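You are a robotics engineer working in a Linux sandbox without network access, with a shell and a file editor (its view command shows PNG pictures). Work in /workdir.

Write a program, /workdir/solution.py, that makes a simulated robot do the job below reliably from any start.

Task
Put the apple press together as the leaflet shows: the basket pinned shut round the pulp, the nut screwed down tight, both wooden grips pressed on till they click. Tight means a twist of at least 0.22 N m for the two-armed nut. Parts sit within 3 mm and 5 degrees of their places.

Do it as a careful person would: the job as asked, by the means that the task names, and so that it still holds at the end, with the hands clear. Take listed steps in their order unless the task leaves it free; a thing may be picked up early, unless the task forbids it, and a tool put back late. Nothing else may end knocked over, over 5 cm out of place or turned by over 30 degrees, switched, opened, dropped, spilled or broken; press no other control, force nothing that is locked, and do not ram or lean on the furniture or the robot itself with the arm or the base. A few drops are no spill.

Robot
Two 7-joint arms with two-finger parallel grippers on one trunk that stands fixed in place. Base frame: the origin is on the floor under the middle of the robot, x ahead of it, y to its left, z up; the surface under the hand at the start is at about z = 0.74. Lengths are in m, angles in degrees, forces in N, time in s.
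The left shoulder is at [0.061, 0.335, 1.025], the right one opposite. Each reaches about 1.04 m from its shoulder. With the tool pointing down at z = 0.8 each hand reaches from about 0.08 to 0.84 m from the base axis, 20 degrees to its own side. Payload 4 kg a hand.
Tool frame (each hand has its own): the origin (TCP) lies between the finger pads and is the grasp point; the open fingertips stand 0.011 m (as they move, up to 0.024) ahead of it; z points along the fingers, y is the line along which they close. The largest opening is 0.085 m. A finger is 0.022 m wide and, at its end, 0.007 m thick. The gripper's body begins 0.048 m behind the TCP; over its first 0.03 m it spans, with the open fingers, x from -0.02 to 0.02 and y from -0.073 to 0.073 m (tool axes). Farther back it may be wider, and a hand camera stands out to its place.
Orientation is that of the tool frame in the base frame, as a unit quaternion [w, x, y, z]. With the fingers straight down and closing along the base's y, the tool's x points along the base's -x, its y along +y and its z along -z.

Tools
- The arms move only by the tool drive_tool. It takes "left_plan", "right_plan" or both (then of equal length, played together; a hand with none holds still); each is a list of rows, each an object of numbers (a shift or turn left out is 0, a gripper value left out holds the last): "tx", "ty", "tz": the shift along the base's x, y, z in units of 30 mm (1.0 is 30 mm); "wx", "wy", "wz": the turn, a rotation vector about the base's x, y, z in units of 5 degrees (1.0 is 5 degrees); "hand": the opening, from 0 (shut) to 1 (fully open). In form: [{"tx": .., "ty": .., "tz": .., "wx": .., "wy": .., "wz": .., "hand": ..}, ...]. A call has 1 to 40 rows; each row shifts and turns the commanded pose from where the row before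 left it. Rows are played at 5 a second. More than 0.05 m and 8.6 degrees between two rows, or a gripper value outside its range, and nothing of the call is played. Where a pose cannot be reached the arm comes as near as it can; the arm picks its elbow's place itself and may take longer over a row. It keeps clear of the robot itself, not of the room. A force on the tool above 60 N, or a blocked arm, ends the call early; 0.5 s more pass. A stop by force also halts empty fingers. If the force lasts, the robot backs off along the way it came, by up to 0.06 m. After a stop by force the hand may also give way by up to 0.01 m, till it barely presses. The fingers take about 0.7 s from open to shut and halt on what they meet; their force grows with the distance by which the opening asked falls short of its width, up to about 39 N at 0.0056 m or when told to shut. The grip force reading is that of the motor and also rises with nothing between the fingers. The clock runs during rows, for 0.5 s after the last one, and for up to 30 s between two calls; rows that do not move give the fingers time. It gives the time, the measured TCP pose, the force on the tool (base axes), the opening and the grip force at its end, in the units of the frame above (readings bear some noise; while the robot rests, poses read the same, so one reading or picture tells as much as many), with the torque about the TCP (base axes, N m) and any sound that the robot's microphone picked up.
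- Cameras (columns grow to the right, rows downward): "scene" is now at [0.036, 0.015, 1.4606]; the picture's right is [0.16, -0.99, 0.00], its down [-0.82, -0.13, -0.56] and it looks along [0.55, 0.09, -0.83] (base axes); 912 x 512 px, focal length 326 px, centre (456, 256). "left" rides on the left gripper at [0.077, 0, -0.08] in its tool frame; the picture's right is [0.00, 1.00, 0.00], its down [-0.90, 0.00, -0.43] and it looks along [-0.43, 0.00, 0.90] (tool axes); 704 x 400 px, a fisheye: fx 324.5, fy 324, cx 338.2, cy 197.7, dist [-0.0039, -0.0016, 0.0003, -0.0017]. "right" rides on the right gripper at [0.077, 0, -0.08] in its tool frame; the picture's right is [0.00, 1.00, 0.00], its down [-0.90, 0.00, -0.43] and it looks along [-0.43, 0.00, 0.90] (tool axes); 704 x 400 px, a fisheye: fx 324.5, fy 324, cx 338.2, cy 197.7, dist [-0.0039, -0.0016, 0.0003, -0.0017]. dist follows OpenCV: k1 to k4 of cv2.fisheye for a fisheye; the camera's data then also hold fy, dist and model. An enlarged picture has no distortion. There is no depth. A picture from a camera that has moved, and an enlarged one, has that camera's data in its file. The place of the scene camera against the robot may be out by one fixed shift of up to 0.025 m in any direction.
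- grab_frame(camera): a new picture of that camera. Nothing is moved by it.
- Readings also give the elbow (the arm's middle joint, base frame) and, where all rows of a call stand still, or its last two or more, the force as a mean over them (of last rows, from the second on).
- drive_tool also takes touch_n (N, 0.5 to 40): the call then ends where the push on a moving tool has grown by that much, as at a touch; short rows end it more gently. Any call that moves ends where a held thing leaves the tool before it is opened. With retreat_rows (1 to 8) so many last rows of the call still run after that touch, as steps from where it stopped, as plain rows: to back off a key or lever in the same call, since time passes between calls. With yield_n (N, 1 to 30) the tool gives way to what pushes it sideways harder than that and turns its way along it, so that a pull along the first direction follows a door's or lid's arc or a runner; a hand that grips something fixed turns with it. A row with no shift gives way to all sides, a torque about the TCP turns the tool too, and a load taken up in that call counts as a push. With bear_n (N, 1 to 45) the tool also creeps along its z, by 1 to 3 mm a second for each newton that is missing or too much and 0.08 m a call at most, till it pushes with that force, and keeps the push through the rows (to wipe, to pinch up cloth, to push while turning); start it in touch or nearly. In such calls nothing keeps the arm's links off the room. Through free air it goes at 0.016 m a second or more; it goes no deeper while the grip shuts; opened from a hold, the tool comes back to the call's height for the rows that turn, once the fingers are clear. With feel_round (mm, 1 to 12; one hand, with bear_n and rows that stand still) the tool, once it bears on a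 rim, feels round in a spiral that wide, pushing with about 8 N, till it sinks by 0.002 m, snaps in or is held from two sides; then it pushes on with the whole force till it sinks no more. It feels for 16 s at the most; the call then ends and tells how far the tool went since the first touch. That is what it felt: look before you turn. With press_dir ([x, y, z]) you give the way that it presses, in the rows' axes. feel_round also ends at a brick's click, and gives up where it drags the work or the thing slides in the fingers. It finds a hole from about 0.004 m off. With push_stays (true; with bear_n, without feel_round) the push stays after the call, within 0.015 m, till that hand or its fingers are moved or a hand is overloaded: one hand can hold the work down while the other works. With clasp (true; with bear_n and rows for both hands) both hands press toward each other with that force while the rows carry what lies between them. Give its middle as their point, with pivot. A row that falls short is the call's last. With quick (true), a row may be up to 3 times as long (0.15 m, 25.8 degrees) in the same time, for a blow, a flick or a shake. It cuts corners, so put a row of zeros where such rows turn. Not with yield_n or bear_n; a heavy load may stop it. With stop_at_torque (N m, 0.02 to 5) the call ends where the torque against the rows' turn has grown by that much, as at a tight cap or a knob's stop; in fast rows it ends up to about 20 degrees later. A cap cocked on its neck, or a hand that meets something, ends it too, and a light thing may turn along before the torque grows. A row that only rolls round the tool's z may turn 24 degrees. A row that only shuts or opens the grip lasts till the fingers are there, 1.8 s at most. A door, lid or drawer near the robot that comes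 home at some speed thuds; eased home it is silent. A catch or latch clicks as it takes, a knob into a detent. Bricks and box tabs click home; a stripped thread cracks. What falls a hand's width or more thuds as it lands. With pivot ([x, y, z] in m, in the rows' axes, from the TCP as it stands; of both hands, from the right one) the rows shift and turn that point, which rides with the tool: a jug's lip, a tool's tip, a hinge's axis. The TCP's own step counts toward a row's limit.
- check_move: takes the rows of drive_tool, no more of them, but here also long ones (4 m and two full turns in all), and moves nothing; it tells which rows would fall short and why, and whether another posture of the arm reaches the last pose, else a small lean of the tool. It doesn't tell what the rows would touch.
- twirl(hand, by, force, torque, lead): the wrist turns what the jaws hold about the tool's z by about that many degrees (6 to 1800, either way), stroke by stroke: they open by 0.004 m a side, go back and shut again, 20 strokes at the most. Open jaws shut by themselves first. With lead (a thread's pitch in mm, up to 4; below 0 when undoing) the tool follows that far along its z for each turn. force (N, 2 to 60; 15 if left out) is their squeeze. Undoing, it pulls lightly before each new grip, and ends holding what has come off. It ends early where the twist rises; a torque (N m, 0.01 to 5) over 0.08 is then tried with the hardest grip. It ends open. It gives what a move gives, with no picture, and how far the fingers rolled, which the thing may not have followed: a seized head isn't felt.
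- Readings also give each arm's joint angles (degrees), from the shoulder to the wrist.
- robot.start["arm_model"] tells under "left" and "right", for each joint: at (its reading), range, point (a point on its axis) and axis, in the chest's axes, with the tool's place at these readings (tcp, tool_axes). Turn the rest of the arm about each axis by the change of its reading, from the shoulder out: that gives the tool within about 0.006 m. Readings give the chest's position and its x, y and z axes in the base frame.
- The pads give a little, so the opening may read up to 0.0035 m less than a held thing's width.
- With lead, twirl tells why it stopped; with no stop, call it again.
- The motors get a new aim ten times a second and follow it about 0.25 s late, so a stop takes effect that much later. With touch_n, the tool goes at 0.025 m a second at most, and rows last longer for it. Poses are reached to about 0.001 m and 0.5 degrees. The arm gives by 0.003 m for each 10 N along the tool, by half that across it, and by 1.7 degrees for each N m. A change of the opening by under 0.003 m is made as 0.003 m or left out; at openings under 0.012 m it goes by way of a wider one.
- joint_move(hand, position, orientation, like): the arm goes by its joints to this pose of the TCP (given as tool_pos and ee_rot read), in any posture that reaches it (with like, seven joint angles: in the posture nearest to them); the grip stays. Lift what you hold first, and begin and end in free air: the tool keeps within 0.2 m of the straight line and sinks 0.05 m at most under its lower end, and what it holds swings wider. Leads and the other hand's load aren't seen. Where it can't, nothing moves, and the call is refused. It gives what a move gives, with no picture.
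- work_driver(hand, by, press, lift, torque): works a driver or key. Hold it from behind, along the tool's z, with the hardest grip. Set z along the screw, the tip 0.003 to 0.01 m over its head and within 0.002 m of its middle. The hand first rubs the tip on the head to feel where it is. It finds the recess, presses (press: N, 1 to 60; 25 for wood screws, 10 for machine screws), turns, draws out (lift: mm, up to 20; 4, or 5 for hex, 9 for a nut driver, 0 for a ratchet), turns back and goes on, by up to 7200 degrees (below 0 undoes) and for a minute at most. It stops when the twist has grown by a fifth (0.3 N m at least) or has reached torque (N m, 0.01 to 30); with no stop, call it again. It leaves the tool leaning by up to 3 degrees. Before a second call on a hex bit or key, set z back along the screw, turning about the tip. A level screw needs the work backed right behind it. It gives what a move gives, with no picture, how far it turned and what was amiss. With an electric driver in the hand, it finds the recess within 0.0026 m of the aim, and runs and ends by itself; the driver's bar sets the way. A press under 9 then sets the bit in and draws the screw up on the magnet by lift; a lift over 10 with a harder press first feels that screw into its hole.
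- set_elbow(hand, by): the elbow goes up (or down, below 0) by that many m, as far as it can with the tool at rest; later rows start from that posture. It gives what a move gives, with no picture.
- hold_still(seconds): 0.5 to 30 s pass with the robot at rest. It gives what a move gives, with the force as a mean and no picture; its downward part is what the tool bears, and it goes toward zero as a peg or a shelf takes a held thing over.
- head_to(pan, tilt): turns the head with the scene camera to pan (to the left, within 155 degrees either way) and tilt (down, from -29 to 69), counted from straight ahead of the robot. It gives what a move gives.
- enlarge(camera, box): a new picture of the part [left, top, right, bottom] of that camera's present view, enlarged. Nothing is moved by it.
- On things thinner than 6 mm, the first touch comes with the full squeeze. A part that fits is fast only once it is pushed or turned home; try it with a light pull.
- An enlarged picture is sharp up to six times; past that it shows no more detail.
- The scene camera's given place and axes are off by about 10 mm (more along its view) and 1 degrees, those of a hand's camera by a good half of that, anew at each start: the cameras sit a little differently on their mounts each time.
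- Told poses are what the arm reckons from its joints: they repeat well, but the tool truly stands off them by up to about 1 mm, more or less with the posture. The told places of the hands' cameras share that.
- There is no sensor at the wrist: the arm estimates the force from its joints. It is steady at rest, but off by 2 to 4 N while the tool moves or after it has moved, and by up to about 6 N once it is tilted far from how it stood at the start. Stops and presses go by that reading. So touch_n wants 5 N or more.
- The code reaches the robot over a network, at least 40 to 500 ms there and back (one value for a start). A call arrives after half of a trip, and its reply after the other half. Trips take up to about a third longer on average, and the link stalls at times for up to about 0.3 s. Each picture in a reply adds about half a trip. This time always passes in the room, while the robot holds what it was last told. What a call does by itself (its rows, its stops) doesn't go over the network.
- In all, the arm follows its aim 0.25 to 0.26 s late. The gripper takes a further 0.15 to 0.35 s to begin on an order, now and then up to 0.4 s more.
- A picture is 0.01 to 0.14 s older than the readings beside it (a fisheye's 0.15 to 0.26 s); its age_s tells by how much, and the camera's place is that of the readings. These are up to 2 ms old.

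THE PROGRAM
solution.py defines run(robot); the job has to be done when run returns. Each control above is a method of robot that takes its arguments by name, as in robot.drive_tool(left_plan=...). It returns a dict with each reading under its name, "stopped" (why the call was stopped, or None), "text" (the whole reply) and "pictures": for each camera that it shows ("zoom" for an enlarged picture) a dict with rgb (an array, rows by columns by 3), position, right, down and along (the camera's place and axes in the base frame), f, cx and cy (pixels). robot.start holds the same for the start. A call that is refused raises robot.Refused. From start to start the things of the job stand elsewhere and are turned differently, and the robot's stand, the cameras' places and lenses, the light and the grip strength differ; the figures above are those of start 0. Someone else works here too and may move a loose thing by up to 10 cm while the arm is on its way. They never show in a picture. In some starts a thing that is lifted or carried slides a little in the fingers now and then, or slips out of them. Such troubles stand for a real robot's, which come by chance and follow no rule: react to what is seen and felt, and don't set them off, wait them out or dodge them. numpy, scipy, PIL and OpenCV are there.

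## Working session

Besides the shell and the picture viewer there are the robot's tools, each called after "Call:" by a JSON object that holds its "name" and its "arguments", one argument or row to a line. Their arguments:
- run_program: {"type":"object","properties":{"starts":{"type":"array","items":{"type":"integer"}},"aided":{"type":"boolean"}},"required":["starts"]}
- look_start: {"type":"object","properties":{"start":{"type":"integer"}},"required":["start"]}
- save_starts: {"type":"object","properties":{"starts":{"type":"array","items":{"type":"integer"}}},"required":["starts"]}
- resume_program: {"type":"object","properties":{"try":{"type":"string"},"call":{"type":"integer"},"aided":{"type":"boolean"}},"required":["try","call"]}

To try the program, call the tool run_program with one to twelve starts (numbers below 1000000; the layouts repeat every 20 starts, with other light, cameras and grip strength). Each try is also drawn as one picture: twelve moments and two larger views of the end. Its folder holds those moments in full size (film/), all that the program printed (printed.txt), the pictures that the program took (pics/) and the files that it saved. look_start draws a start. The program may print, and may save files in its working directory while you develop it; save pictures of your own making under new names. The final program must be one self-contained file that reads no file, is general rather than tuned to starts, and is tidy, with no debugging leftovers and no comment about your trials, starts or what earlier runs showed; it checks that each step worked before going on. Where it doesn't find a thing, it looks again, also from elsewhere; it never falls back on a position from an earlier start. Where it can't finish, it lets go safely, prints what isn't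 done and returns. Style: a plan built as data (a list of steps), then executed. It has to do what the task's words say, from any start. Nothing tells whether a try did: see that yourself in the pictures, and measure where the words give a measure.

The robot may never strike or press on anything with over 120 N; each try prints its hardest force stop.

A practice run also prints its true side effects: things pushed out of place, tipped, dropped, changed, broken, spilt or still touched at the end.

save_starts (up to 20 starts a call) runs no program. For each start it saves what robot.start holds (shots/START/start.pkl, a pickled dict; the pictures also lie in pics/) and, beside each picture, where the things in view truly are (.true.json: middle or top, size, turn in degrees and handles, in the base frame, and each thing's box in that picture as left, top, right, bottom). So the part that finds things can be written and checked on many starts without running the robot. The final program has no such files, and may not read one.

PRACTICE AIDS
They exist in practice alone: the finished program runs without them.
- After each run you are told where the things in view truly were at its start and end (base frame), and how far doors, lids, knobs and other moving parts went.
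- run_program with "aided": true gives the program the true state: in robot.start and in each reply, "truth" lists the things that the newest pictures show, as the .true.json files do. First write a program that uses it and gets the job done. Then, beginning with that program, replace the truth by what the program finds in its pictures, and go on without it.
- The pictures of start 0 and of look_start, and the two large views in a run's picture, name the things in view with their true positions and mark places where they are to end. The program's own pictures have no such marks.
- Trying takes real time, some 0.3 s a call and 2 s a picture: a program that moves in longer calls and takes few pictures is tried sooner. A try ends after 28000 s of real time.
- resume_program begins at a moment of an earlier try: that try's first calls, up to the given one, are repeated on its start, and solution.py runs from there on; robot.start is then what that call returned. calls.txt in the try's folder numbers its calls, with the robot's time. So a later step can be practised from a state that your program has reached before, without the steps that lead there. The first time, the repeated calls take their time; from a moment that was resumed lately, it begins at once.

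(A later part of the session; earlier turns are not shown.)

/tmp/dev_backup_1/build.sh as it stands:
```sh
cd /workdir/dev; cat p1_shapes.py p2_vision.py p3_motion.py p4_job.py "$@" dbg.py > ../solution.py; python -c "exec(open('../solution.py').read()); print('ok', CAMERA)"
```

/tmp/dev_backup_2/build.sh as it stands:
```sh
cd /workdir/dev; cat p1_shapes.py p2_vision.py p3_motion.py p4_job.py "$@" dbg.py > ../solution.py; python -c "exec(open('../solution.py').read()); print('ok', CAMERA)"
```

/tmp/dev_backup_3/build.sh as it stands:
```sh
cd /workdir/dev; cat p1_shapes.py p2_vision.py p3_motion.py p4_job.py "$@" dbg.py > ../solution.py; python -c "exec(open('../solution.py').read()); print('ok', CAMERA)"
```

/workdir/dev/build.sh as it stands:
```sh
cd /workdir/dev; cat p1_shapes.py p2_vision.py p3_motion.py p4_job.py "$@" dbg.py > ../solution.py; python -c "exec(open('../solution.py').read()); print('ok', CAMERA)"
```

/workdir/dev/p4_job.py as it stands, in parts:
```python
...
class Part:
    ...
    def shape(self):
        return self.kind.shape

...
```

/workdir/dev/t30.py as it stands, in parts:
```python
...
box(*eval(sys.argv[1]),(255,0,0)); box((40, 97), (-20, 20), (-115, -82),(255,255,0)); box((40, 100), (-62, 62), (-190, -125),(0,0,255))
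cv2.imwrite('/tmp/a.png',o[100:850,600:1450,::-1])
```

Call:
{"name": "run_program", "arguments": {
  "starts": [100,101,102,103,104,105,106,107,108,109,110,111]
}}

```text
start 100: the program ran to its end; ended at 945 s after 415 calls; force stops 0; side effects: none; picture: runs/031_start100/film.png
truly, at the start (base frame, m): iron press pan middle [0.515, 0.115, 0.83], turned -103.0 degrees; basket half with black eyes middle [0.586, 0.346, 0.783], turned -56.0 degrees; basket half with red eyes middle [0.391, 0.338, 0.783], turned 71.0 degrees; pressing disc middle [0.608, -0.074, 0.756], turned -81.0 degrees; thick steel washer middle [0.383, -0.198, 0.744], turned -112.0 degrees; brass-headed pin middle [0.452, 0.5, 0.771], turned -84.0 degrees; dark spacer block middle [0.406, -0.069, 0.747], turned -63.0 degrees; brass-headed pin middle [0.598, 0.518, 0.771], turned -84.0 degrees; dark spacer block middle [0.491, -0.094, 0.747], turned -72.0 degrees; two-armed nut middle [0.326, -0.141, 0.76], turned -93.0 degrees; wooden grip middle [0.477, -0.251, 0.761], turned -78.0 degrees; wooden grip middle [0.674, -0.283, 0.761], turned -125.0 degrees; leaflet middle [0.798, 0.113, 0.873], turned -95.0 degrees
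truly, at the end (base frame, m): iron press pan middle [0.515, 0.116, 0.83], turned -105.0 degrees; basket half with black eyes middle [0.555, 0.104, 0.813], turned -105.0 degrees; basket half with red eyes middle [0.501, 0.119, 0.813], turned 75.0 degrees; pressing disc middle [0.529, 0.112, 0.846], turned -139.0 degrees; thick steel washer middle [0.528, 0.112, 0.896], turned -98.0 degrees; brass-headed pin middle [0.507, 0.034, 0.838], turned 154.0 degrees; dark spacer block middle [0.529, 0.113, 0.884], turned -43.0 degrees; brass-headed pin middle [0.549, 0.189, 0.838], turned 155.0 degrees; dark spacer block middle [0.528, 0.112, 0.869], turned -81.0 degrees; two-armed nut middle [0.528, 0.112, 0.92], turned -61.0 degrees; wooden grip middle [0.504, 0.158, 0.941], turned -95.0 degrees; wooden grip middle [0.553, 0.067, 0.941], turned -131.0 degrees; pin holder middle [0.452, 0.5, 0.758], turned -84.0 degrees; pin holder middle [0.598, 0.518, 0.758], turned -84.0 degrees
Setback: the fingers missed the disc.
The press is put together.

start 101: the program ran to its end; ended at 1066 s after 493 calls; force stops 0; side effects: none; picture: runs/031_start101/film.png
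truly, at the start (base frame, m): iron press pan middle [0.433, 0.087, 0.83], turned -92.0 degrees; basket half with black eyes middle [0.586, 0.322, 0.783], turned -106.0 degrees; basket half with red eyes middle [0.359, 0.367, 0.783], turned 106.0 degrees; pressing disc middle [0.591, -0.088, 0.756], turned -90.0 degrees; thick steel washer middle [0.411, -0.263, 0.744], turned -121.0 degrees; brass-headed pin middle [0.47, 0.403, 0.771], turned -105.0 degrees; dark spacer block middle [0.454, -0.057, 0.747], turned -81.0 degrees; brass-headed pin middle [0.445, 0.514, 0.771], turned -105.0 degrees; dark spacer block middle [0.396, -0.136, 0.747], turned -78.0 degrees; two-armed nut middle [0.314, -0.128, 0.76], turned -82.0 degrees; wooden grip middle [0.649, -0.19, 0.761], turned -107.0 degrees; wooden grip middle [0.476, -0.255, 0.761], turned -65.0 degrees; pin holder middle [0.47, 0.403, 0.758], turned -105.0 degrees
truly, at the end (base frame, m): iron press pan middle [0.433, 0.087, 0.83], turned -92.0 degrees; basket half with black eyes middle [0.475, 0.085, 0.813], turned -92.0 degrees; basket half with red eyes middle [0.418, 0.087, 0.813], turned 88.0 degrees; pressing disc middle [0.591, -0.088, 0.756], turned -90.0 degrees; thick steel washer middle [0.411, -0.263, 0.744], turned -121.0 degrees; brass-headed pin middle [0.443, 0.006, 0.838], turned 50.0 degrees; dark spacer block middle [0.454, -0.057, 0.747], turned -81.0 degrees; brass-headed pin middle [0.441, 0.173, 0.787], turned 167.0 degrees; dark spacer block middle [0.396, -0.136, 0.747], turned -78.0 degrees; two-armed nut middle [0.314, -0.128, 0.76], turned -82.0 degrees; wooden grip middle [0.649, -0.19, 0.761], turned -107.0 degrees; wooden grip middle [0.476, -0.255, 0.761], turned -65.0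 degrees; pin holder middle [0.445, 0.513, 0.758], turned -105.0 degrees; pin holder middle [0.47, 0.403, 0.758], turned -105.0 degrees
Setback: the first pin slipped out of the fingers.
Setback: the second pin slipped out of the fingers.
Setback: the second pin is nowhere to be seen.
Setback: the second pin is nowhere to be seen.
Setback: the second pin is nowhere to be seen.
Setback: the second pin is nowhere to be seen.
Setback: the second pin is nowhere to be seen.
Not done: pin the other side of the basket; lay the disc on the pulp; put on the first spacer; put on the second spacer; put on the washer; set the nut on the thread; screw the nut down tight; set the first grip on its stud; press the first grip home; set the second grip on its stud; press the second grip home.

start 102: the program ran to its end; ended at 1093 s after 454 calls; force stops 0; side effects: none; picture: runs/031_start102/film.png
truly, at the start (base frame, m): iron press pan middle [0.419, 0.096, 0.83], turned -65.0 degrees; basket half with black eyes middle [0.553, 0.342, 0.783], turned -84.0 degrees; basket half with red eyes middle [0.44, 0.334, 0.783], turned 87.0 degrees; pressing disc middle [0.547, -0.102, 0.756], turned -87.0 degrees; thick steel washer middle [0.396, -0.259, 0.744], turned -102.0 degrees; brass-headed pin middle [0.455, 0.513, 0.771], turned -96.0 degrees; dark spacer block middle [0.45, -0.07, 0.747], turned -90.0 degrees; brass-headed pin middle [0.675, 0.402, 0.771], turned -99.0 degrees; dark spacer block middle [0.449, -0.168, 0.747], turned -97.0 degrees; two-armed nut middle [0.369, -0.123, 0.76], turned -110.0 degrees; wooden grip middle [0.622, -0.225, 0.761], turned -78.0 degrees; wooden grip middle [0.667, -0.278, 0.761], turned -53.0 degrees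; leaflet middle [0.739, 0.125, 0.873], turned -91.0 degrees
truly, at the end (base frame, m): iron press pan middle [0.417, 0.098, 0.83], turned -70.0 degrees; basket half with black eyes middle [0.456, 0.111, 0.813], turned -70.0 degrees; basket half with red eyes middle [0.403, 0.092, 0.813], turned 110.0 degrees; pressing disc middle [0.43, 0.102, 0.846], turned -87.0 degrees; thick steel washer middle [0.431, 0.103, 0.896], turned -48.0 degrees; brass-headed pin middle [0.403, 0.176, 0.838], turned 175.0 degrees; dark spacer block middle [0.43, 0.103, 0.884], turned -47.0 degrees; brass-headed pin middle [0.457, 0.027, 0.838], turned -169.0 degrees; dark spacer block middle [0.43, 0.103, 0.869], turned -89.0 degrees; two-armed nut middle [0.43, 0.103, 0.92], turned -163.0 degrees; wooden grip middle [0.48, 0.118, 0.941], turned 3.0 degrees; wooden grip middle [0.38, 0.087, 0.941], turned -13.0 degrees; pin holder middle [0.455, 0.513, 0.758], turned -96.0 degrees
Setback: the fingers missed the disc.
Setback: the second spacer slipped out of the fingers.
Setback: the washer slipped out of the fingers.
The press is put together.

start 103: the program ran to its end; ended at 896 s after 386 calls; force stops 0; side effects: none; picture: runs/031_start103/film.png
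truly, at the start (base frame, m): iron press pan middle [0.537, 0.101, 0.83], turned -106.0 degrees; basket half with black eyes middle [0.517, 0.34, 0.783], turned -91.0 degrees; basket half with red eyes middle [0.352, 0.274, 0.783], turned 87.0 degrees; pressing disc middle [0.62, -0.103, 0.756], turned -109.0 degrees; thick steel washer middle [0.47, -0.24, 0.744], turned -57.0 degrees; brass-headed pin middle [0.413, 0.478, 0.771], turned -54.0 degrees; dark spacer block middle [0.489, -0.062, 0.747], turned -72.0 degrees; brass-headed pin middle [0.627, 0.366, 0.771], turned -85.0 degrees; dark spacer block middle [0.405, -0.107, 0.747], turned -68.0 degrees; two-armed nut middle [0.328, -0.134, 0.76], turned -93.0 degrees; wooden grip middle [0.54, -0.207, 0.761], turned -107.0 degrees; wooden grip middle [0.492, -0.168, 0.761], turned -54.0 degrees; pin holder middle [0.627, 0.366, 0.758], turned -85.0 degrees; pin holder middle [0.413, 0.478, 0.758], turned -54.0 degrees; leaflet middle [0.837, 0.069, 0.873], turned -94.0 degrees
truly, at the end (base frame, m): iron press pan middle [0.538, 0.101, 0.83], turned -106.0 degrees; basket half with black eyes middle [0.577, 0.089, 0.813], turned -107.0 degrees; basket half with red eyes middle [0.523, 0.105, 0.813], turned 73.0 degrees; pressing disc middle [0.55, 0.097, 0.846], turned -166.0 degrees; thick steel washer middle [0.552, 0.097, 0.896], turned -42.0 degrees; brass-headed pin middle [0.528, 0.02, 0.838], turned -179.0 degrees; dark spacer block middle [0.551, 0.097, 0.869], turned -51.0 degrees; brass-headed pin middle [0.573, 0.173, 0.838], turned -31.0 degrees; dark spacer block middle [0.551, 0.097, 0.884], turned -38.0 degrees; two-armed nut middle [0.55, 0.097, 0.92], turned -60.0 degrees; wooden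 grip middle [0.577, 0.052, 0.941], turned -159.0 degrees; wooden grip middle [0.524, 0.142, 0.941], turned 36.0 degrees; pin holder middle [0.413, 0.478, 0.758], turned -54.0 degrees
The press is put together.

start 104: the program ran to its end; ended at 901 s after 386 calls; force stops 0; side effects: none; picture: runs/031_start104/film.png
truly, at the start (base frame, m): iron press pan middle [0.517, 0.098, 0.83], turned -109.0 degrees; basket half with black eyes middle [0.656, 0.327, 0.783], turned -76.0 degrees; basket half with red eyes middle [0.475, 0.347, 0.783], turned 98.0 degrees; pressing disc middle [0.599, -0.111, 0.756], turned -85.0 degrees; thick steel washer middle [0.44, -0.236, 0.744], turned -82.0 degrees; brass-headed pin middle [0.351, 0.441, 0.771], turned -117.0 degrees; dark spacer block middle [0.334, -0.027, 0.747], turned -86.0 degrees; brass-headed pin middle [0.502, 0.508, 0.771], turned -120.0 degrees; dark spacer block middle [0.456, -0.163, 0.747], turned -67.0 degrees; two-armed nut middle [0.369, -0.157, 0.76], turned -109.0 degrees; wooden grip middle [0.533, -0.237, 0.761], turned -101.0 degrees; wooden grip middle [0.537, -0.308, 0.761], turned -97.0 degrees
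truly, at the end (base frame, m): iron press pan middle [0.517, 0.098, 0.83], turned -110.0 degrees; basket half with black eyes middle [0.556, 0.085, 0.813], turned -110.0 degrees; basket half with red eyes middle [0.503, 0.104, 0.813], turned 70.0 degrees; pressing disc middle [0.529, 0.093, 0.846], turned -69.0 degrees; thick steel washer middle [0.53, 0.094, 0.896], turned -41.0 degrees; brass-headed pin middle [0.558, 0.17, 0.838], turned -80.0 degrees; dark spacer block middle [0.53, 0.093, 0.884], turned -54.0 degrees; brass-headed pin middle [0.503, 0.019, 0.838], turned 100.0 degrees; dark spacer block middle [0.529, 0.094, 0.869], turned -58.0 degrees; two-armed nut middle [0.53, 0.093, 0.92], turned -155.0 degrees; wooden grip middle [0.482, 0.072, 0.941], turned -57.0 degrees; wooden grip middle [0.577, 0.115, 0.941], turned -122.0 degrees; pin holder middle [0.502, 0.508, 0.758], turned -120.0 degrees; pin holder middle [0.35, 0.441, 0.758], turned -117.0 degrees
The press is put together.

start 105: the program ran to its end; ended at 1000 s after 424 calls; force stops 0; side effects: none; picture: runs/031_start105/film.png
truly, at the start (base frame, m): iron press pan middle [0.508, 0.085, 0.83], turned -86.0 degrees; basket half with black eyes middle [0.58, 0.302, 0.783], turned -101.0 degrees; basket half with red eyes middle [0.381, 0.332, 0.783], turned 61.0 degrees; pressing disc middle [0.543, -0.143, 0.756], turned -90.0 degrees; thick steel washer middle [0.425, -0.266, 0.744], turned -86.0 degrees; brass-headed pin middle [0.369, 0.473, 0.771], turned -77.0 degrees; dark spacer block middle [0.442, -0.062, 0.747], turned -101.0 degrees; brass-headed pin middle [0.553, 0.504, 0.771], turned -109.0 degrees; dark spacer block middle [0.398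, -0.149, 0.747], turned -76.0 degrees; two-armed nut middle [0.302, -0.066, 0.76], turned -99.0 degrees; wooden grip middle [0.667, -0.198, 0.761], turned -85.0 degrees; wooden grip middle [0.476, -0.243, 0.761], turned -122.0 degrees
truly, at the end (base frame, m): iron press pan middle [0.508, 0.085, 0.83], turned -87.0 degrees; basket half with black eyes middle [0.55, 0.087, 0.813], turned -87.0 degrees; basket half with red eyes middle [0.493, 0.084, 0.813], turned 93.0 degrees; pressing disc middle [0.522, 0.087, 0.846], turned -52.0 degrees; thick steel washer middle [0.523, 0.086, 0.896], turned -66.0 degrees; brass-headed pin middle [0.517, 0.165, 0.838], turned 171.0 degrees; dark spacer block middle [0.522, 0.086, 0.869], turned -84.0 degrees; brass-headed pin middle [0.526, 0.006, 0.838], turned 145.0 degrees; dark spacer block middle [0.522, 0.085, 0.884], turned -57.0 degrees; two-armed nut middle [0.521, 0.086, 0.92], turned -147.0 degrees; wooden grip middle [0.478, 0.057, 0.941], turned -59.0 degrees; wooden grip middle [0.565, 0.115, 0.941], turned -148.0 degrees; pin holder middle [0.369, 0.473, 0.758], turned -77.0 degrees; pin holder middle [0.553, 0.504, 0.758], turned -109.0 degrees
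Setback: the fingers missed the first spacer.
The press is put together.

start 106: the program ran to its end; ended at 869 s after 380 calls; force stops 0; side effects: none; picture: runs/031_start106/film.png
truly, at the start (base frame, m): iron press pan middle [0.444, 0.064, 0.83], turned -88.0 degrees; basket half with black eyes middle [0.567, 0.305, 0.783], turned -93.0 degrees; basket half with red eyes middle [0.34, 0.278, 0.783], turned 85.0 degrees; pressing disc middle [0.569, -0.127, 0.756], turned -109.0 degrees; thick steel washer middle [0.436, -0.218, 0.744], turned -108.0 degrees; brass-headed pin middle [0.484, 0.428, 0.771], turned -89.0 degrees; dark spacer block middle [0.441, -0.073, 0.747], turned -97.0 degrees; brass-headed pin middle [0.417, 0.501, 0.771], turned -104.0 degrees; dark spacer block middle [0.433, -0.149, 0.747], turned -101.0 degrees; two-armed nut middle [0.359, -0.168, 0.76], turned -85.0 degrees; wooden grip middle [0.589, -0.259, 0.761], turned -118.0 degrees; wooden grip middle [0.497, -0.302, 0.761], turned -111.0 degrees; leaflet middle [0.798, 0.163, 0.873], turned -92.0 degrees; pin holder middle [0.484, 0.428, 0.758], turned -89.0 degrees
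truly, at the end (base frame, m): iron press pan middle [0.444, 0.064, 0.83], turned -90.0 degrees; basket half with black eyes middle [0.485, 0.065, 0.813], turned -90.0 degrees; basket half with red eyes middle [0.428, 0.065, 0.813], turned 90.0 degrees; pressing disc middle [0.458, 0.064, 0.846], turned 17.0 degrees; thick steel washer middle [0.458, 0.065, 0.896], turned -92.0 degrees; brass-headed pin middle [0.456, -0.016, 0.838], turned 168.0 degrees; dark spacer block middle [0.457, 0.064, 0.869], turned -107.0 degrees; brass-headed pin middle [0.457, 0.144, 0.838], turned 133.0 degrees; dark spacer block middle [0.456, 0.064, 0.884], turned -89.0 degrees; two-armed nut middle [0.457, 0.064, 0.92], turned -166.0 degrees; wooden grip middle [0.407, 0.052, 0.941], turned -78.0 degrees; wooden grip middle [0.508, 0.076, 0.941], turned -85.0 degrees; pin holder middle [0.417, 0.501, 0.758], turned -104.0 degrees; pin holder middle [0.484, 0.428, 0.758], turned -89.0 degrees
The press is put together.

start 107: the program ran to its end; ended at 986 s after 438 calls; force stops 0; side effects: none; picture: runs/031_start107/film.png
truly, at the start (base frame, m): iron press pan middle [0.505, 0.102, 0.83], turned -98.0 degrees; basket half with black eyes middle [0.589, 0.314, 0.783], turned -96.0 degrees; basket half with red eyes middle [0.377, 0.33, 0.783], turned 108.0 degrees; pressing disc middle [0.608, -0.125, 0.756], turned -102.0 degrees; thick steel washer middle [0.408, -0.234, 0.744], turned -82.0 degrees; brass-headed pin middle [0.398, 0.482, 0.771], turned -104.0 degrees; dark spacer block middle [0.474, -0.043, 0.747], turned -91.0 degrees; brass-headed pin middle [0.568, 0.529, 0.771], turned -74.0 degrees; dark spacer block middle [0.459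, -0.152, 0.747], turned -86.0 degrees; two-armed nut middle [0.341, -0.096, 0.76], turned -87.0 degrees; wooden grip middle [0.485, -0.283, 0.761], turned -79.0 degrees; wooden grip middle [0.627, -0.272, 0.761], turned -128.0 degrees; leaflet middle [0.773, 0.173, 0.873], turned -84.0 degrees; pin holder middle [0.398, 0.482, 0.758], turned -104.0 degrees; pin holder middle [0.568, 0.529, 0.758], turned -74.0 degrees
truly, at the end (base frame, m): iron press pan middle [0.506, 0.103, 0.83], turned -102.0 degrees; basket half with black eyes middle [0.546, 0.096, 0.813], turned -102.0 degrees; basket half with red eyes middle [0.491, 0.107, 0.813], turned 78.0 degrees; pressing disc middle [0.518, 0.101, 0.846], turned -70.0 degrees; thick steel washer middle [0.52, 0.101, 0.896], turned -78.0 degrees; brass-headed pin middle [0.536, 0.179, 0.838], turned 123.0 degrees; dark spacer block middle [0.519, 0.101, 0.884], turned -37.0 degrees; brass-headed pin middle [0.502, 0.024, 0.838], turned 173.0 degrees; dark spacer block middle [0.519, 0.101, 0.869], turned -24.0 degrees; two-armed nut middle [0.519, 0.101, 0.92], turned -150.0 degrees; wooden grip middle [0.474, 0.074, 0.941], turned -29.0 degrees; wooden grip middle [0.564, 0.127, 0.941], turned -30.0 degrees; pin holder middle [0.398, 0.482, 0.758], turned -104.0 degrees; pin holder middle [0.568, 0.529, 0.758], turned -74.0 degrees
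Setback: the first spacer isn't where it was.
The press is put together.

start 108: the program ran to its end; ended at 955 s after 412 calls; force stops 0; side effects: none; picture: runs/031_start108/film.png
truly, at the start (base frame, m): iron press pan middle [0.47, 0.122, 0.83], turned -91.0 degrees; basket half with black eyes middle [0.591, 0.351, 0.783], turned -86.0 degrees; basket half with red eyes middle [0.372, 0.319, 0.783], turned 95.0 degrees; pressing disc middle [0.545, -0.09, 0.756], turned -88.0 degrees; thick steel washer middle [0.419, -0.211, 0.744], turned -90.0 degrees; brass-headed pin middle [0.466, 0.526, 0.771], turned -121.0 degrees; dark spacer block middle [0.415, -0.062, 0.747], turned -74.0 degrees; brass-headed pin middle [0.553, 0.511, 0.771], turned -111.0 degrees; dark spacer block middle [0.435, -0.149, 0.747], turned -92.0 degrees; two-armed nut middle [0.293, -0.126, 0.76], turned -88.0 degrees; wooden grip middle [0.485, -0.275, 0.761], turned -105.0 degrees; wooden grip middle [0.548, -0.21, 0.761], turned -72.0 degrees; pin holder middle [0.553, 0.511, 0.758], turned -111.0 degrees; pin holder middle [0.466, 0.526, 0.758], turned -121.0 degrees; leaflet middle [0.772, -0.008, 0.873], turned -106.0 degrees
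truly, at the end (base frame, m): iron press pan middle [0.47, 0.122, 0.83], turned -91.0 degrees; basket half with black eyes middle [0.512, 0.12, 0.813], turned -91.0 degrees; basket half with red eyes middle [0.455, 0.122, 0.813], turned 89.0 degrees; pressing disc middle [0.484, 0.121, 0.846], turned -158.0 degrees; thick steel washer middle [0.484, 0.122, 0.896], turned -64.0 degrees; brass-headed pin middle [0.485, 0.201, 0.838], turned 116.0 degrees; dark spacer block middle [0.484, 0.122, 0.884], turned -69.0 degrees; brass-headed pin middle [0.482, 0.041, 0.838], turned 137.0 degrees; dark spacer block middle [0.484, 0.122, 0.869], turned -76.0 degrees; two-armed nut middle [0.484, 0.122, 0.92], turned -57.0 degrees; wooden grip middle [0.512, 0.078, 0.941], turned -134.0 degrees; wooden grip middle [0.456, 0.165, 0.941], turned 34.0 degrees; pin holder middle [0.466, 0.526, 0.758], turned -121.0 degrees; pin holder middle [0.553, 0.511, 0.758], turned -111.0 degrees
Setback: the fingers missed the nut.
The press is put together.

start 109: the program ran to its end; ended at 1118 s after 430 calls; force stops 0; side effects: none; picture: runs/031_start109/film.png
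truly, at the start (base frame, m): iron press pan middle [0.479, 0.092, 0.83], turned -83.0 degrees; basket half with black eyes middle [0.602, 0.351, 0.783], turned -79.0 degrees; basket half with red eyes middle [0.4, 0.339, 0.783], turned 51.0 degrees; pressing disc middle [0.582, -0.123, 0.756], turned -91.0 degrees; thick steel washer middle [0.343, -0.214, 0.744], turned -110.0 degrees; brass-headed pin middle [0.373, 0.516, 0.771], turned -103.0 degrees; dark spacer block middle [0.389, -0.068, 0.747], turned -85.0 degrees; brass-headed pin middle [0.645, 0.508, 0.771], turned -74.0 degrees; dark spacer block middle [0.462, -0.16, 0.747], turned -106.0 degrees; two-armed nut middle [0.3, -0.022, 0.76], turned -97.0 degrees; wooden grip middle [0.551, -0.229, 0.761], turned -122.0 degrees; wooden grip middle [0.548, -0.288, 0.761], turned -88.0 degrees; leaflet middle [0.771, 0.091, 0.873], turned -91.0 degrees; pin holder middle [0.373, 0.516, 0.758], turned -103.0 degrees; pin holder middle [0.645, 0.508, 0.758], turned -74.0 degrees
truly, at the end (base frame, m): iron press pan middle [0.48, 0.093, 0.83], turned -86.0 degrees; basket half with black eyes middle [0.522, 0.096, 0.813], turned -86.0 degrees; basket half with red eyes middle [0.465, 0.092, 0.813], turned 94.0 degrees; pressing disc middle [0.494, 0.094, 0.846], turned -160.0 degrees; thick steel washer middle [0.493, 0.095, 0.896], turned -94.0 degrees; brass-headed pin middle [0.488, 0.173, 0.838], turned 145.0 degrees; dark spacer block middle [0.493, 0.094, 0.884], turned -95.0 degrees; brass-headed pin middle [0.499, 0.014, 0.838], turned -163.0 degrees; dark spacer block middle [0.493, 0.094, 0.869], turned -102.0 degrees; two-armed nut middle [0.493, 0.094, 0.92], turned -58.0 degrees; wooden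 grip middle [0.521, 0.05, 0.941], turned -134.0 degrees; wooden grip middle [0.465, 0.138, 0.941], turned 167.0 degrees; pin holder middle [0.373, 0.515, 0.758], turned -103.0 degrees; pin holder middle [0.646, 0.508, 0.758], turned -74.0 degrees
Setback: the black-eyed half isn't where it was.
Setback: the second grip slipped out of the fingers.
The press is put together.

start 110: the program ran to its end; ended at 933 s after 412 calls; force stops 0; side effects: none; picture: runs/031_start110/film.png
truly, at the start (base frame, m): iron press pan middle [0.419, 0.083, 0.83], turned -79.0 degrees; basket half with black eyes middle [0.524, 0.339, 0.783], turned -76.0 degrees; basket half with red eyes middle [0.349, 0.343, 0.783], turned 104.0 degrees; pressing disc middle [0.567, -0.133, 0.756], turned -85.0 degrees; thick steel washer middle [0.442, -0.257, 0.744], turned -96.0 degrees; brass-headed pin middle [0.412, 0.515, 0.771], turned -100.0 degrees; dark spacer block middle [0.449, -0.075, 0.747], turned -87.0 degrees; brass-headed pin middle [0.585, 0.509, 0.771], turned -78.0 degrees; dark spacer block middle [0.455, -0.158, 0.747], turned -96.0 degrees; two-armed nut middle [0.357, -0.145, 0.76], turned -127.0 degrees; wooden grip middle [0.588, -0.238, 0.761], turned -65.0 degrees; wooden grip middle [0.555, -0.332, 0.761], turned -118.0 degrees
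truly, at the end (base frame, m): iron press pan middle [0.419, 0.083, 0.83], turned -79.0 degrees; basket half with black eyes middle [0.46, 0.09, 0.813], turned -79.0 degrees; basket half with red eyes middle [0.405, 0.079, 0.813], turned 101.0 degrees; pressing disc middle [0.433, 0.086, 0.846], turned 32.0 degrees; thick steel washer middle [0.433, 0.085, 0.896], turned -52.0 degrees; brass-headed pin middle [0.448, 0.006, 0.838], turned 156.0 degrees; dark spacer block middle [0.433, 0.086, 0.884], turned -103.0 degrees; brass-headed pin middle [0.417, 0.163, 0.838], turned -175.0 degrees; dark spacer block middle [0.432, 0.086, 0.869], turned -85.0 degrees; two-armed nut middle [0.433, 0.085, 0.92], turned -164.0 degrees; wooden grip middle [0.383, 0.071, 0.941], turned -26.0 degrees; wooden grip middle [0.483, 0.099, 0.941], turned -64.0 degrees; pin holder middle [0.412, 0.516, 0.758], turned -100.0 degrees; pin holder middle [0.585, 0.509, 0.758], turned -78.0 degrees
Setback: the black-eyed half isn't where it was.
The press is put together.

start 111: the program ran to its end; ended at 954 s after 427 calls; force stops 0; side effects: none; picture: runs/031_start111/film.png
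truly, at the start (base frame, m): iron press pan middle [0.436, 0.118, 0.83], turned -79.0 degrees; basket half with black eyes middle [0.582, 0.336, 0.783], turned -103.0 degrees; basket half with red eyes middle [0.458, 0.346, 0.783], turned 85.0 degrees; pressing disc middle [0.569, -0.135, 0.756], turned -99.0 degrees; thick steel washer middle [0.445, -0.23, 0.744], turned -90.0 degrees; brass-headed pin middle [0.355, 0.468, 0.771], turned -115.0 degrees; dark spacer block middle [0.459, -0.049, 0.747], turned -88.0 degrees; brass-headed pin middle [0.638, 0.489, 0.771], turned -88.0 degrees; dark spacer block middle [0.459, -0.123, 0.747], turned -84.0 degrees; two-armed nut middle [0.36, -0.114, 0.76], turned -90.0 degrees; wooden grip middle [0.676, -0.177, 0.761], turned -129.0 degrees; wooden grip middle [0.59, -0.247, 0.761], turned -94.0 degrees; pin holder middle [0.355, 0.468, 0.758], turned -115.0 degrees
truly, at the end (base frame, m): iron press pan middle [0.436, 0.119, 0.83], turned -80.0 degrees; basket half with black eyes middle [0.477, 0.125, 0.813], turned -80.0 degrees; basket half with red eyes middle [0.421, 0.116, 0.813], turned 100.0 degrees; pressing disc middle [0.449, 0.121, 0.846], turned 19.0 degrees; thick steel washer middle [0.45, 0.121, 0.896], turned -51.0 degrees; brass-headed pin middle [0.463, 0.041, 0.838], turned 135.0 degrees; dark spacer block middle [0.45, 0.121, 0.884], turned -71.0 degrees; brass-headed pin middle [0.435, 0.199, 0.838], turned -179.0 degrees; dark spacer block middle [0.449, 0.121, 0.869], turned -93.0 degrees; two-armed nut middle [0.449, 0.121, 0.92], turned -157.0 degrees; wooden grip middle [0.401, 0.101, 0.941], turned -93.0 degrees; wooden grip middle [0.497, 0.141, 0.941], turned -110.0 degrees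; pin holder middle [0.355, 0.468, 0.758], turned -115.0 degrees; pin holder middle [0.638, 0.489, 0.758], turned -88.0 degrees
Setback: the fingers missed the nut.
The press is put together.
```

View /workdir/runs/031_start101/film.png

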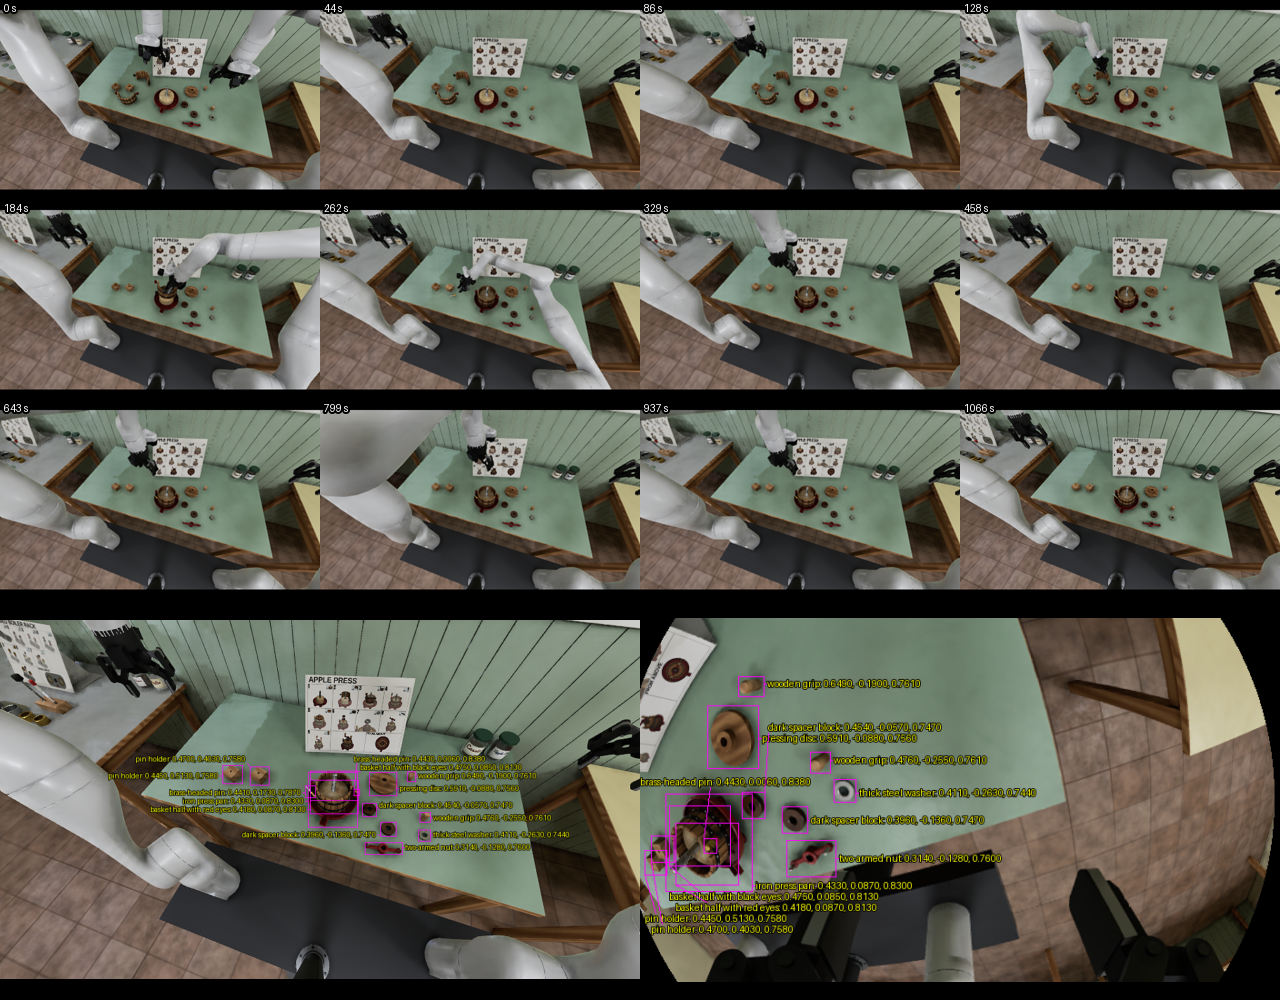

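```bash
cd /workdir/runs/031_start101; sed -n 95,215p calls.txt | awk '{printf "%s:%s:%s ", $1,$2,substr($4,1,3)}'; echo; ls pics | grep png | tr '\n' ' ' | cut -c1-1500
```

```text
95:214.3:dri 96:214.5:enl 97:216.1:dri 98:219.4:dri 99:220.8:dri 100:221.0:enl 101:223.2:dri 102:226.4:dri 103:229.0:dri 104:230.6:dri 105:230.8:enl 106:231.1:enl 107:234.2:enl 108:235.2:enl 109:236.2:enl 110:237.1:enl 111:238.0:enl 112:243.3:dri 113:243.5:enl 114:248.6:dri 115:248.7:enl 116:253.0:dri 117:254.5:dri 118:261.7:dri 119:261.9:enl 120:263.7:dri 121:266.8:dri 122:268.3:dri 123:268.5:enl 124:270.7:dri 125:278.8:dri 126:278.9:enl 127:279.4:enl 128:281.0:dri 129:286.1:dri 130:286.3:enl 131:287.8:dri 132:289.3:dri 133:293.2:dri 134:294.9:dri 135:295.1:enl 136:301.4:dri 137:302.9:dri 138:306.0:dri 139:306.2:enl 140:307.8:dri 141:311.1:dri 142:312.5:dri 143:312.7:enl 144:314.9:dri 145:320.4:dri 146:322.5:dri 147:324.2:dri 148:324.4:enl 149:329.4:dri 150:330.2:dri 151:330.4:enl 152:330.8:enl 153:331.2:enl 154:336.1:dri 155:336.9:dri 156:337.1:enl 157:337.5:enl 158:337.9:enl 159:340.8:enl 160:341.7:enl 161:342.5:enl 162:347.4:dri 163:352.1:dri 164:352.2:enl 165:356.5:dri 166:356.6:enl 167:367.0:dri 168:367.2:enl 169:370.6:dri 170:370.8:enl 171:381.0:dri 172:384.8:dri 173:385.7:dri 174:385.8:enl 175:386.1:enl 176:386.6:enl 177:393.1:dri 178:397.6:dri 179:398.5:dri 180:398.7:enl 181:399.0:enl 182:399.5:enl 183:406.6:dri 184:410.5:dri 185:411.4:dri 186:411.6:enl 187:418.4:dri 188:421.3:dri 189:422.2:dri 190:422.4:enl 191:422.7:enl 192:423.2:enl 193:428.9:dri 194:432.2:dri 195:433.1:dri 196:433.2:enl 197:439.1:dri 198:442.0:dri 199:442.9:dri 200:443.1:enl 201:443.4:enl 202:444.1:enl 203:450.5:dri 204:451.4:dri 205:451.6:enl 206:451.9:enl 207:452.4:enl 208:454.8:enl 209:458.3:dri 210:460.9:dri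 211:461.8:dri 212:462.1:enl 213:467.7:dri 214:468.6:dri 215:468.8:enl 
000_left.png 000_right.png 000_scene.png 006_zoom.png 010_zoom.png 013_zoom.png 015_zoom.png 018_zoom.png 023_zoom.png 025_zoom.png 028_zoom.png 030_zoom.png 034_zoom.png 035_zoom.png 039_zoom.png 040_zoom.png 042_zoom.png 044_zoom.png 045_zoom.png 046_zoom.png 047_zoom.png 048_zoom.png 049_zoom.png 050_zoom.png 052_zoom.png 053_zoom.png 054_zoom.png 059_zoom.png 060_zoom.png 061_zoom.png 063_zoom.png 064_zoom.png 065_zoom.png 066_zoom.png 067_zoom.png 073_zoom.png 077_zoom.png 082_zoom.png 083_zoom.png 087_zoom.png 092_zoom.png 098_zoom.png 103_zoom.png 107_zoom.png 108_zoom.png 112_zoom.png 117_zoom.png 122_zoom.png 127_zoom.png 132_zoom.png 133_zoom.png 134_zoom.png 136_zoom.png 137_zoom.png 138_zoom.png 139_zoom.png 141_zoom.png 144_zoom.png 149_zoom.png 153_zoom.png 157_zoom.png 158_zoom.png 161_zoom.png 167_zoom.png 171_zoom.png 176_zoom.png 181_zoom.png 185_zoom.png 186_zoom.png 187_zoom.png 190_zoom.png 191_zoom.png 192_zoom.png 193_zoom.png 194_zoom.png 195_zoom.png 199_zoom.png 201_zoom.png 204_zoom.png 206_zoom.png 210_zoom.png 211_zoom.png 212_zoom.png 217_zoom.png 218_zoom.png 219_zoom.png 224_zoom.png 228_zoom.png 229_zoom.png 230_zoom.png 235_zoom.png 239_zoom.png 240_zoom.png 241_zoom.png 244_zoom.png 245_zoom.png 246_zoom.png 247_zoom.png 252_zoom.png 255_zoom.png 258_zoom.png 263_zoom.png 264_zoom.png 265_zoom.png 268_zoom.png 269_zoom.png 270_zoom.png 271_zoom.png 272_zoom.png 273_zoom.png 279_zoom.png 281_zoom.png 283_zoom.png 285_zoom.png 290_zoom.png 291
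```

```bash
cd /workdir/runs/031_start101/pics; rm -f /tmp/a.png; python - <<'E'
import cv2,numpy as np
ims=[]
for n in (176,181,185,186,190,191,192,193):
    i=cv2.imread(f'{n}_zoom.png'); i=cv2.resize(i,(640,int(640*i.shape[0]/i.shape[1]))); i=(255*(i/255.)**.7).astype(np.uint8); cv2.putText(i,str(n),(5,20),0,.7,(0,0,255),2); ims.append(i)
cv2.imwrite('/tmp/a.png',np.vstack([np.hstack(ims[i:i+2]) for i in (0,2,4,6)]))
E
```

```text
(no output)
```

View /tmp/a.png

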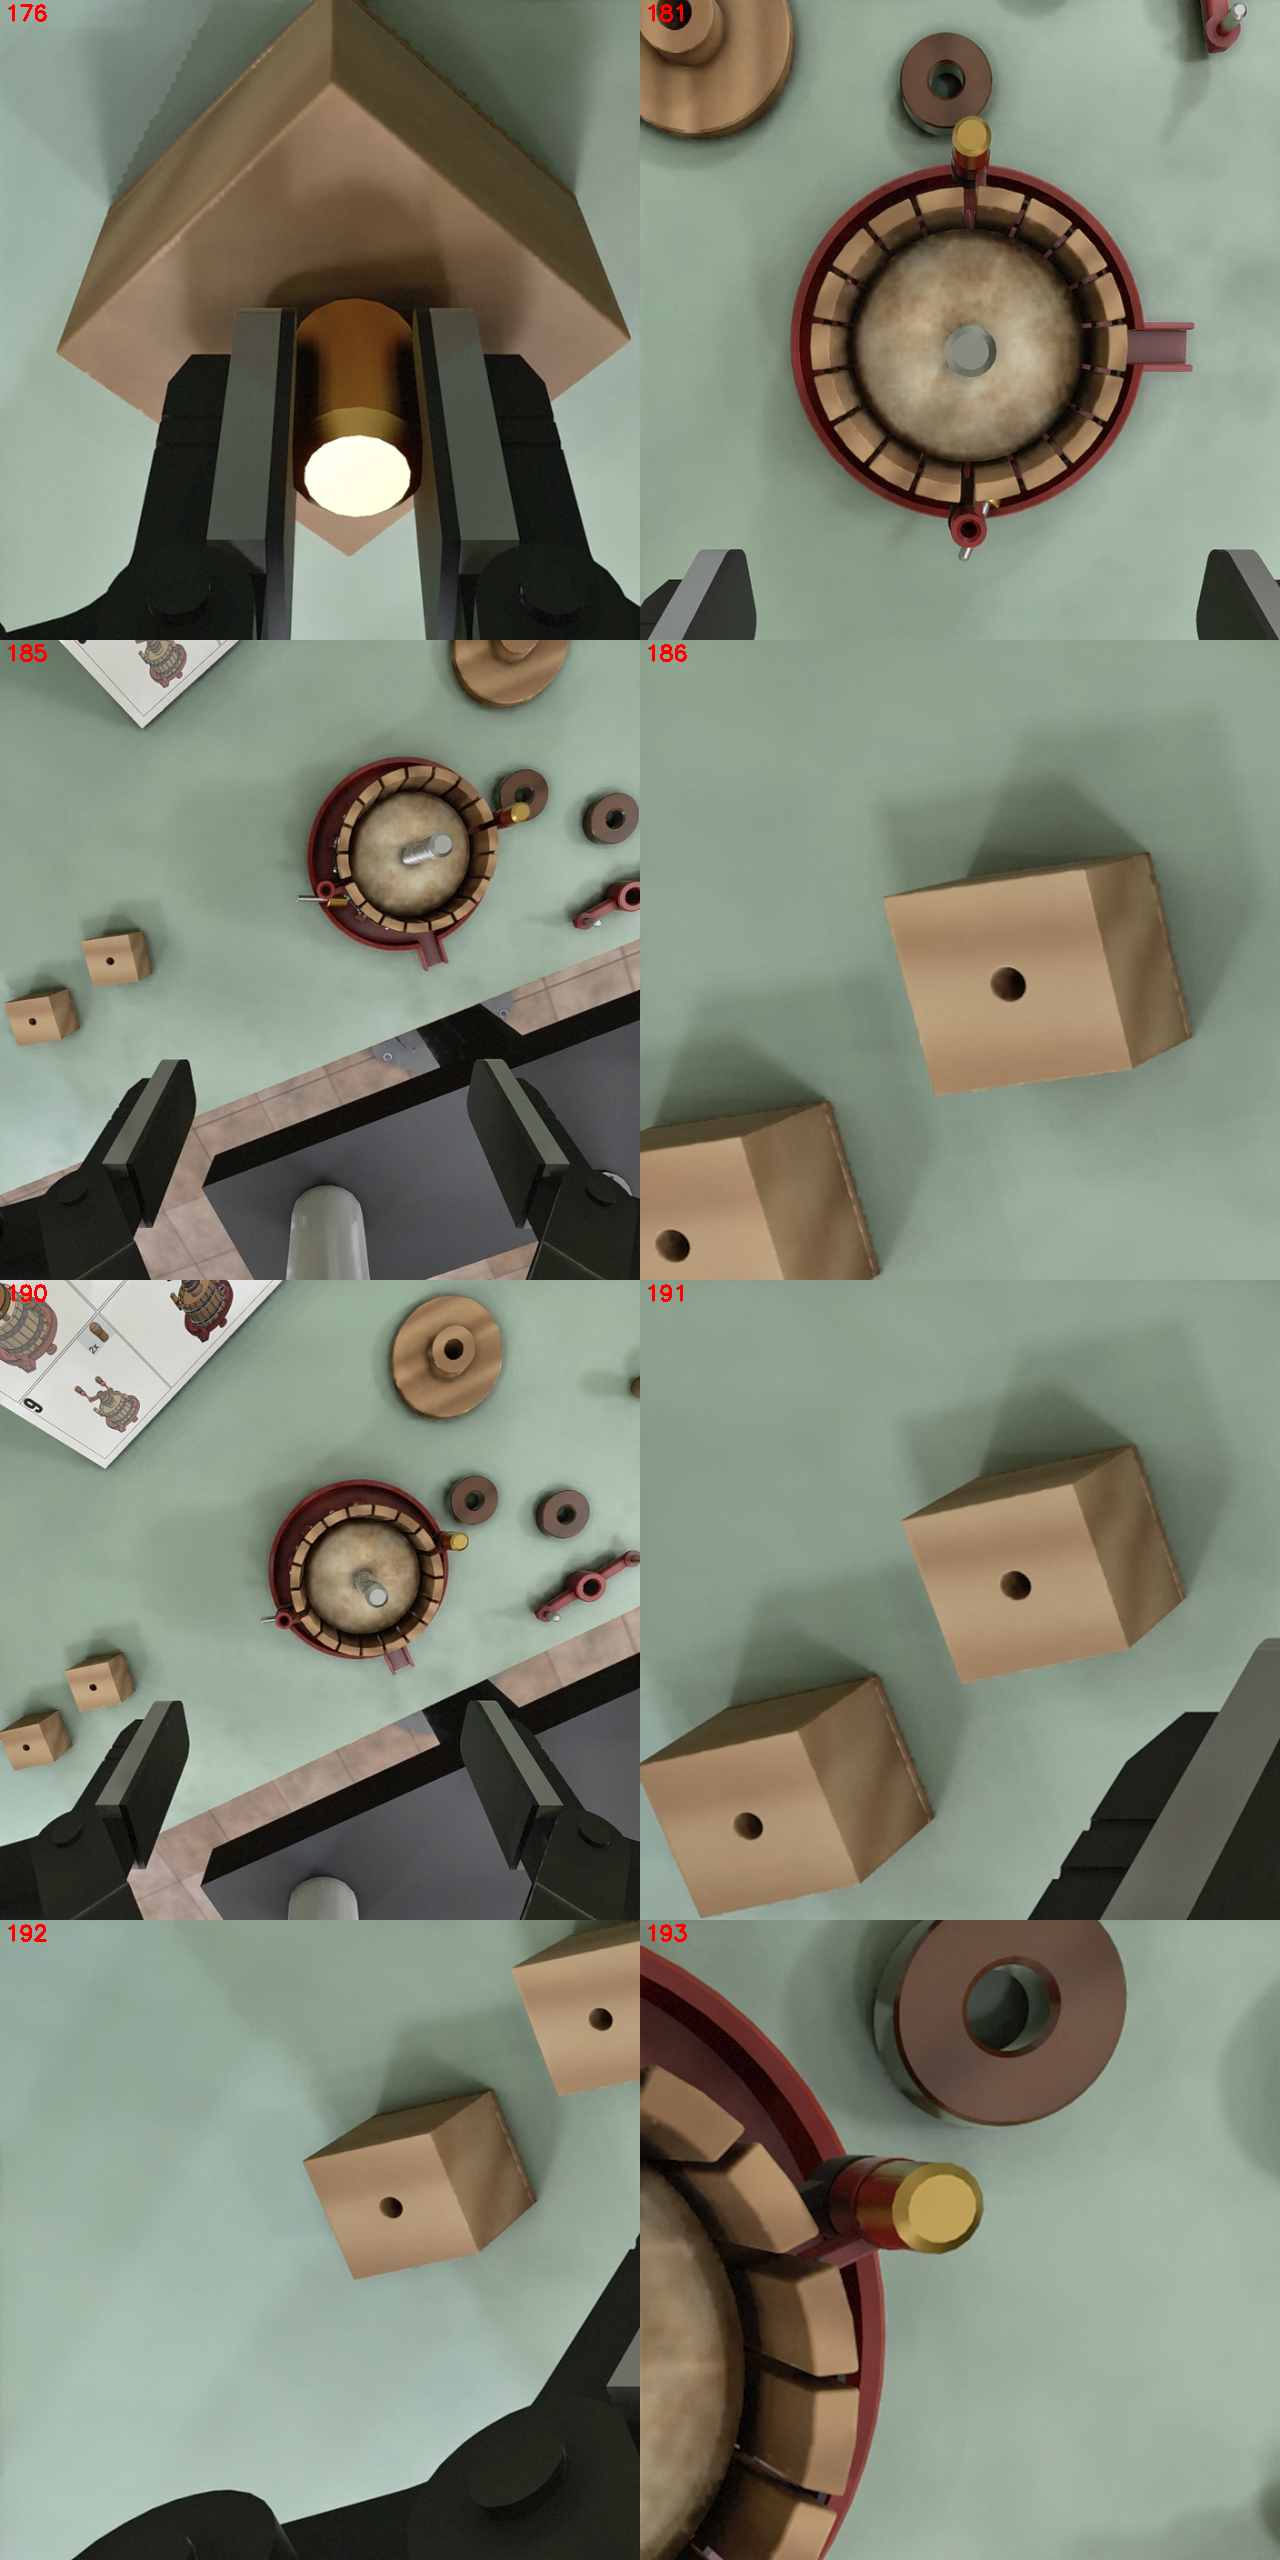

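```bash
cd /workdir; cp solution.py /workdir/dev/final_v1.py; sh dev/build.sh
```

```text
ok [[ 0.   -0.9  -0.43  0.08]
 [ 1.    0.    0.    0.  ]
 [ 0.   -0.43  0.9  -0.08]
 [ 0.    0.    0.    1.  ]]
```

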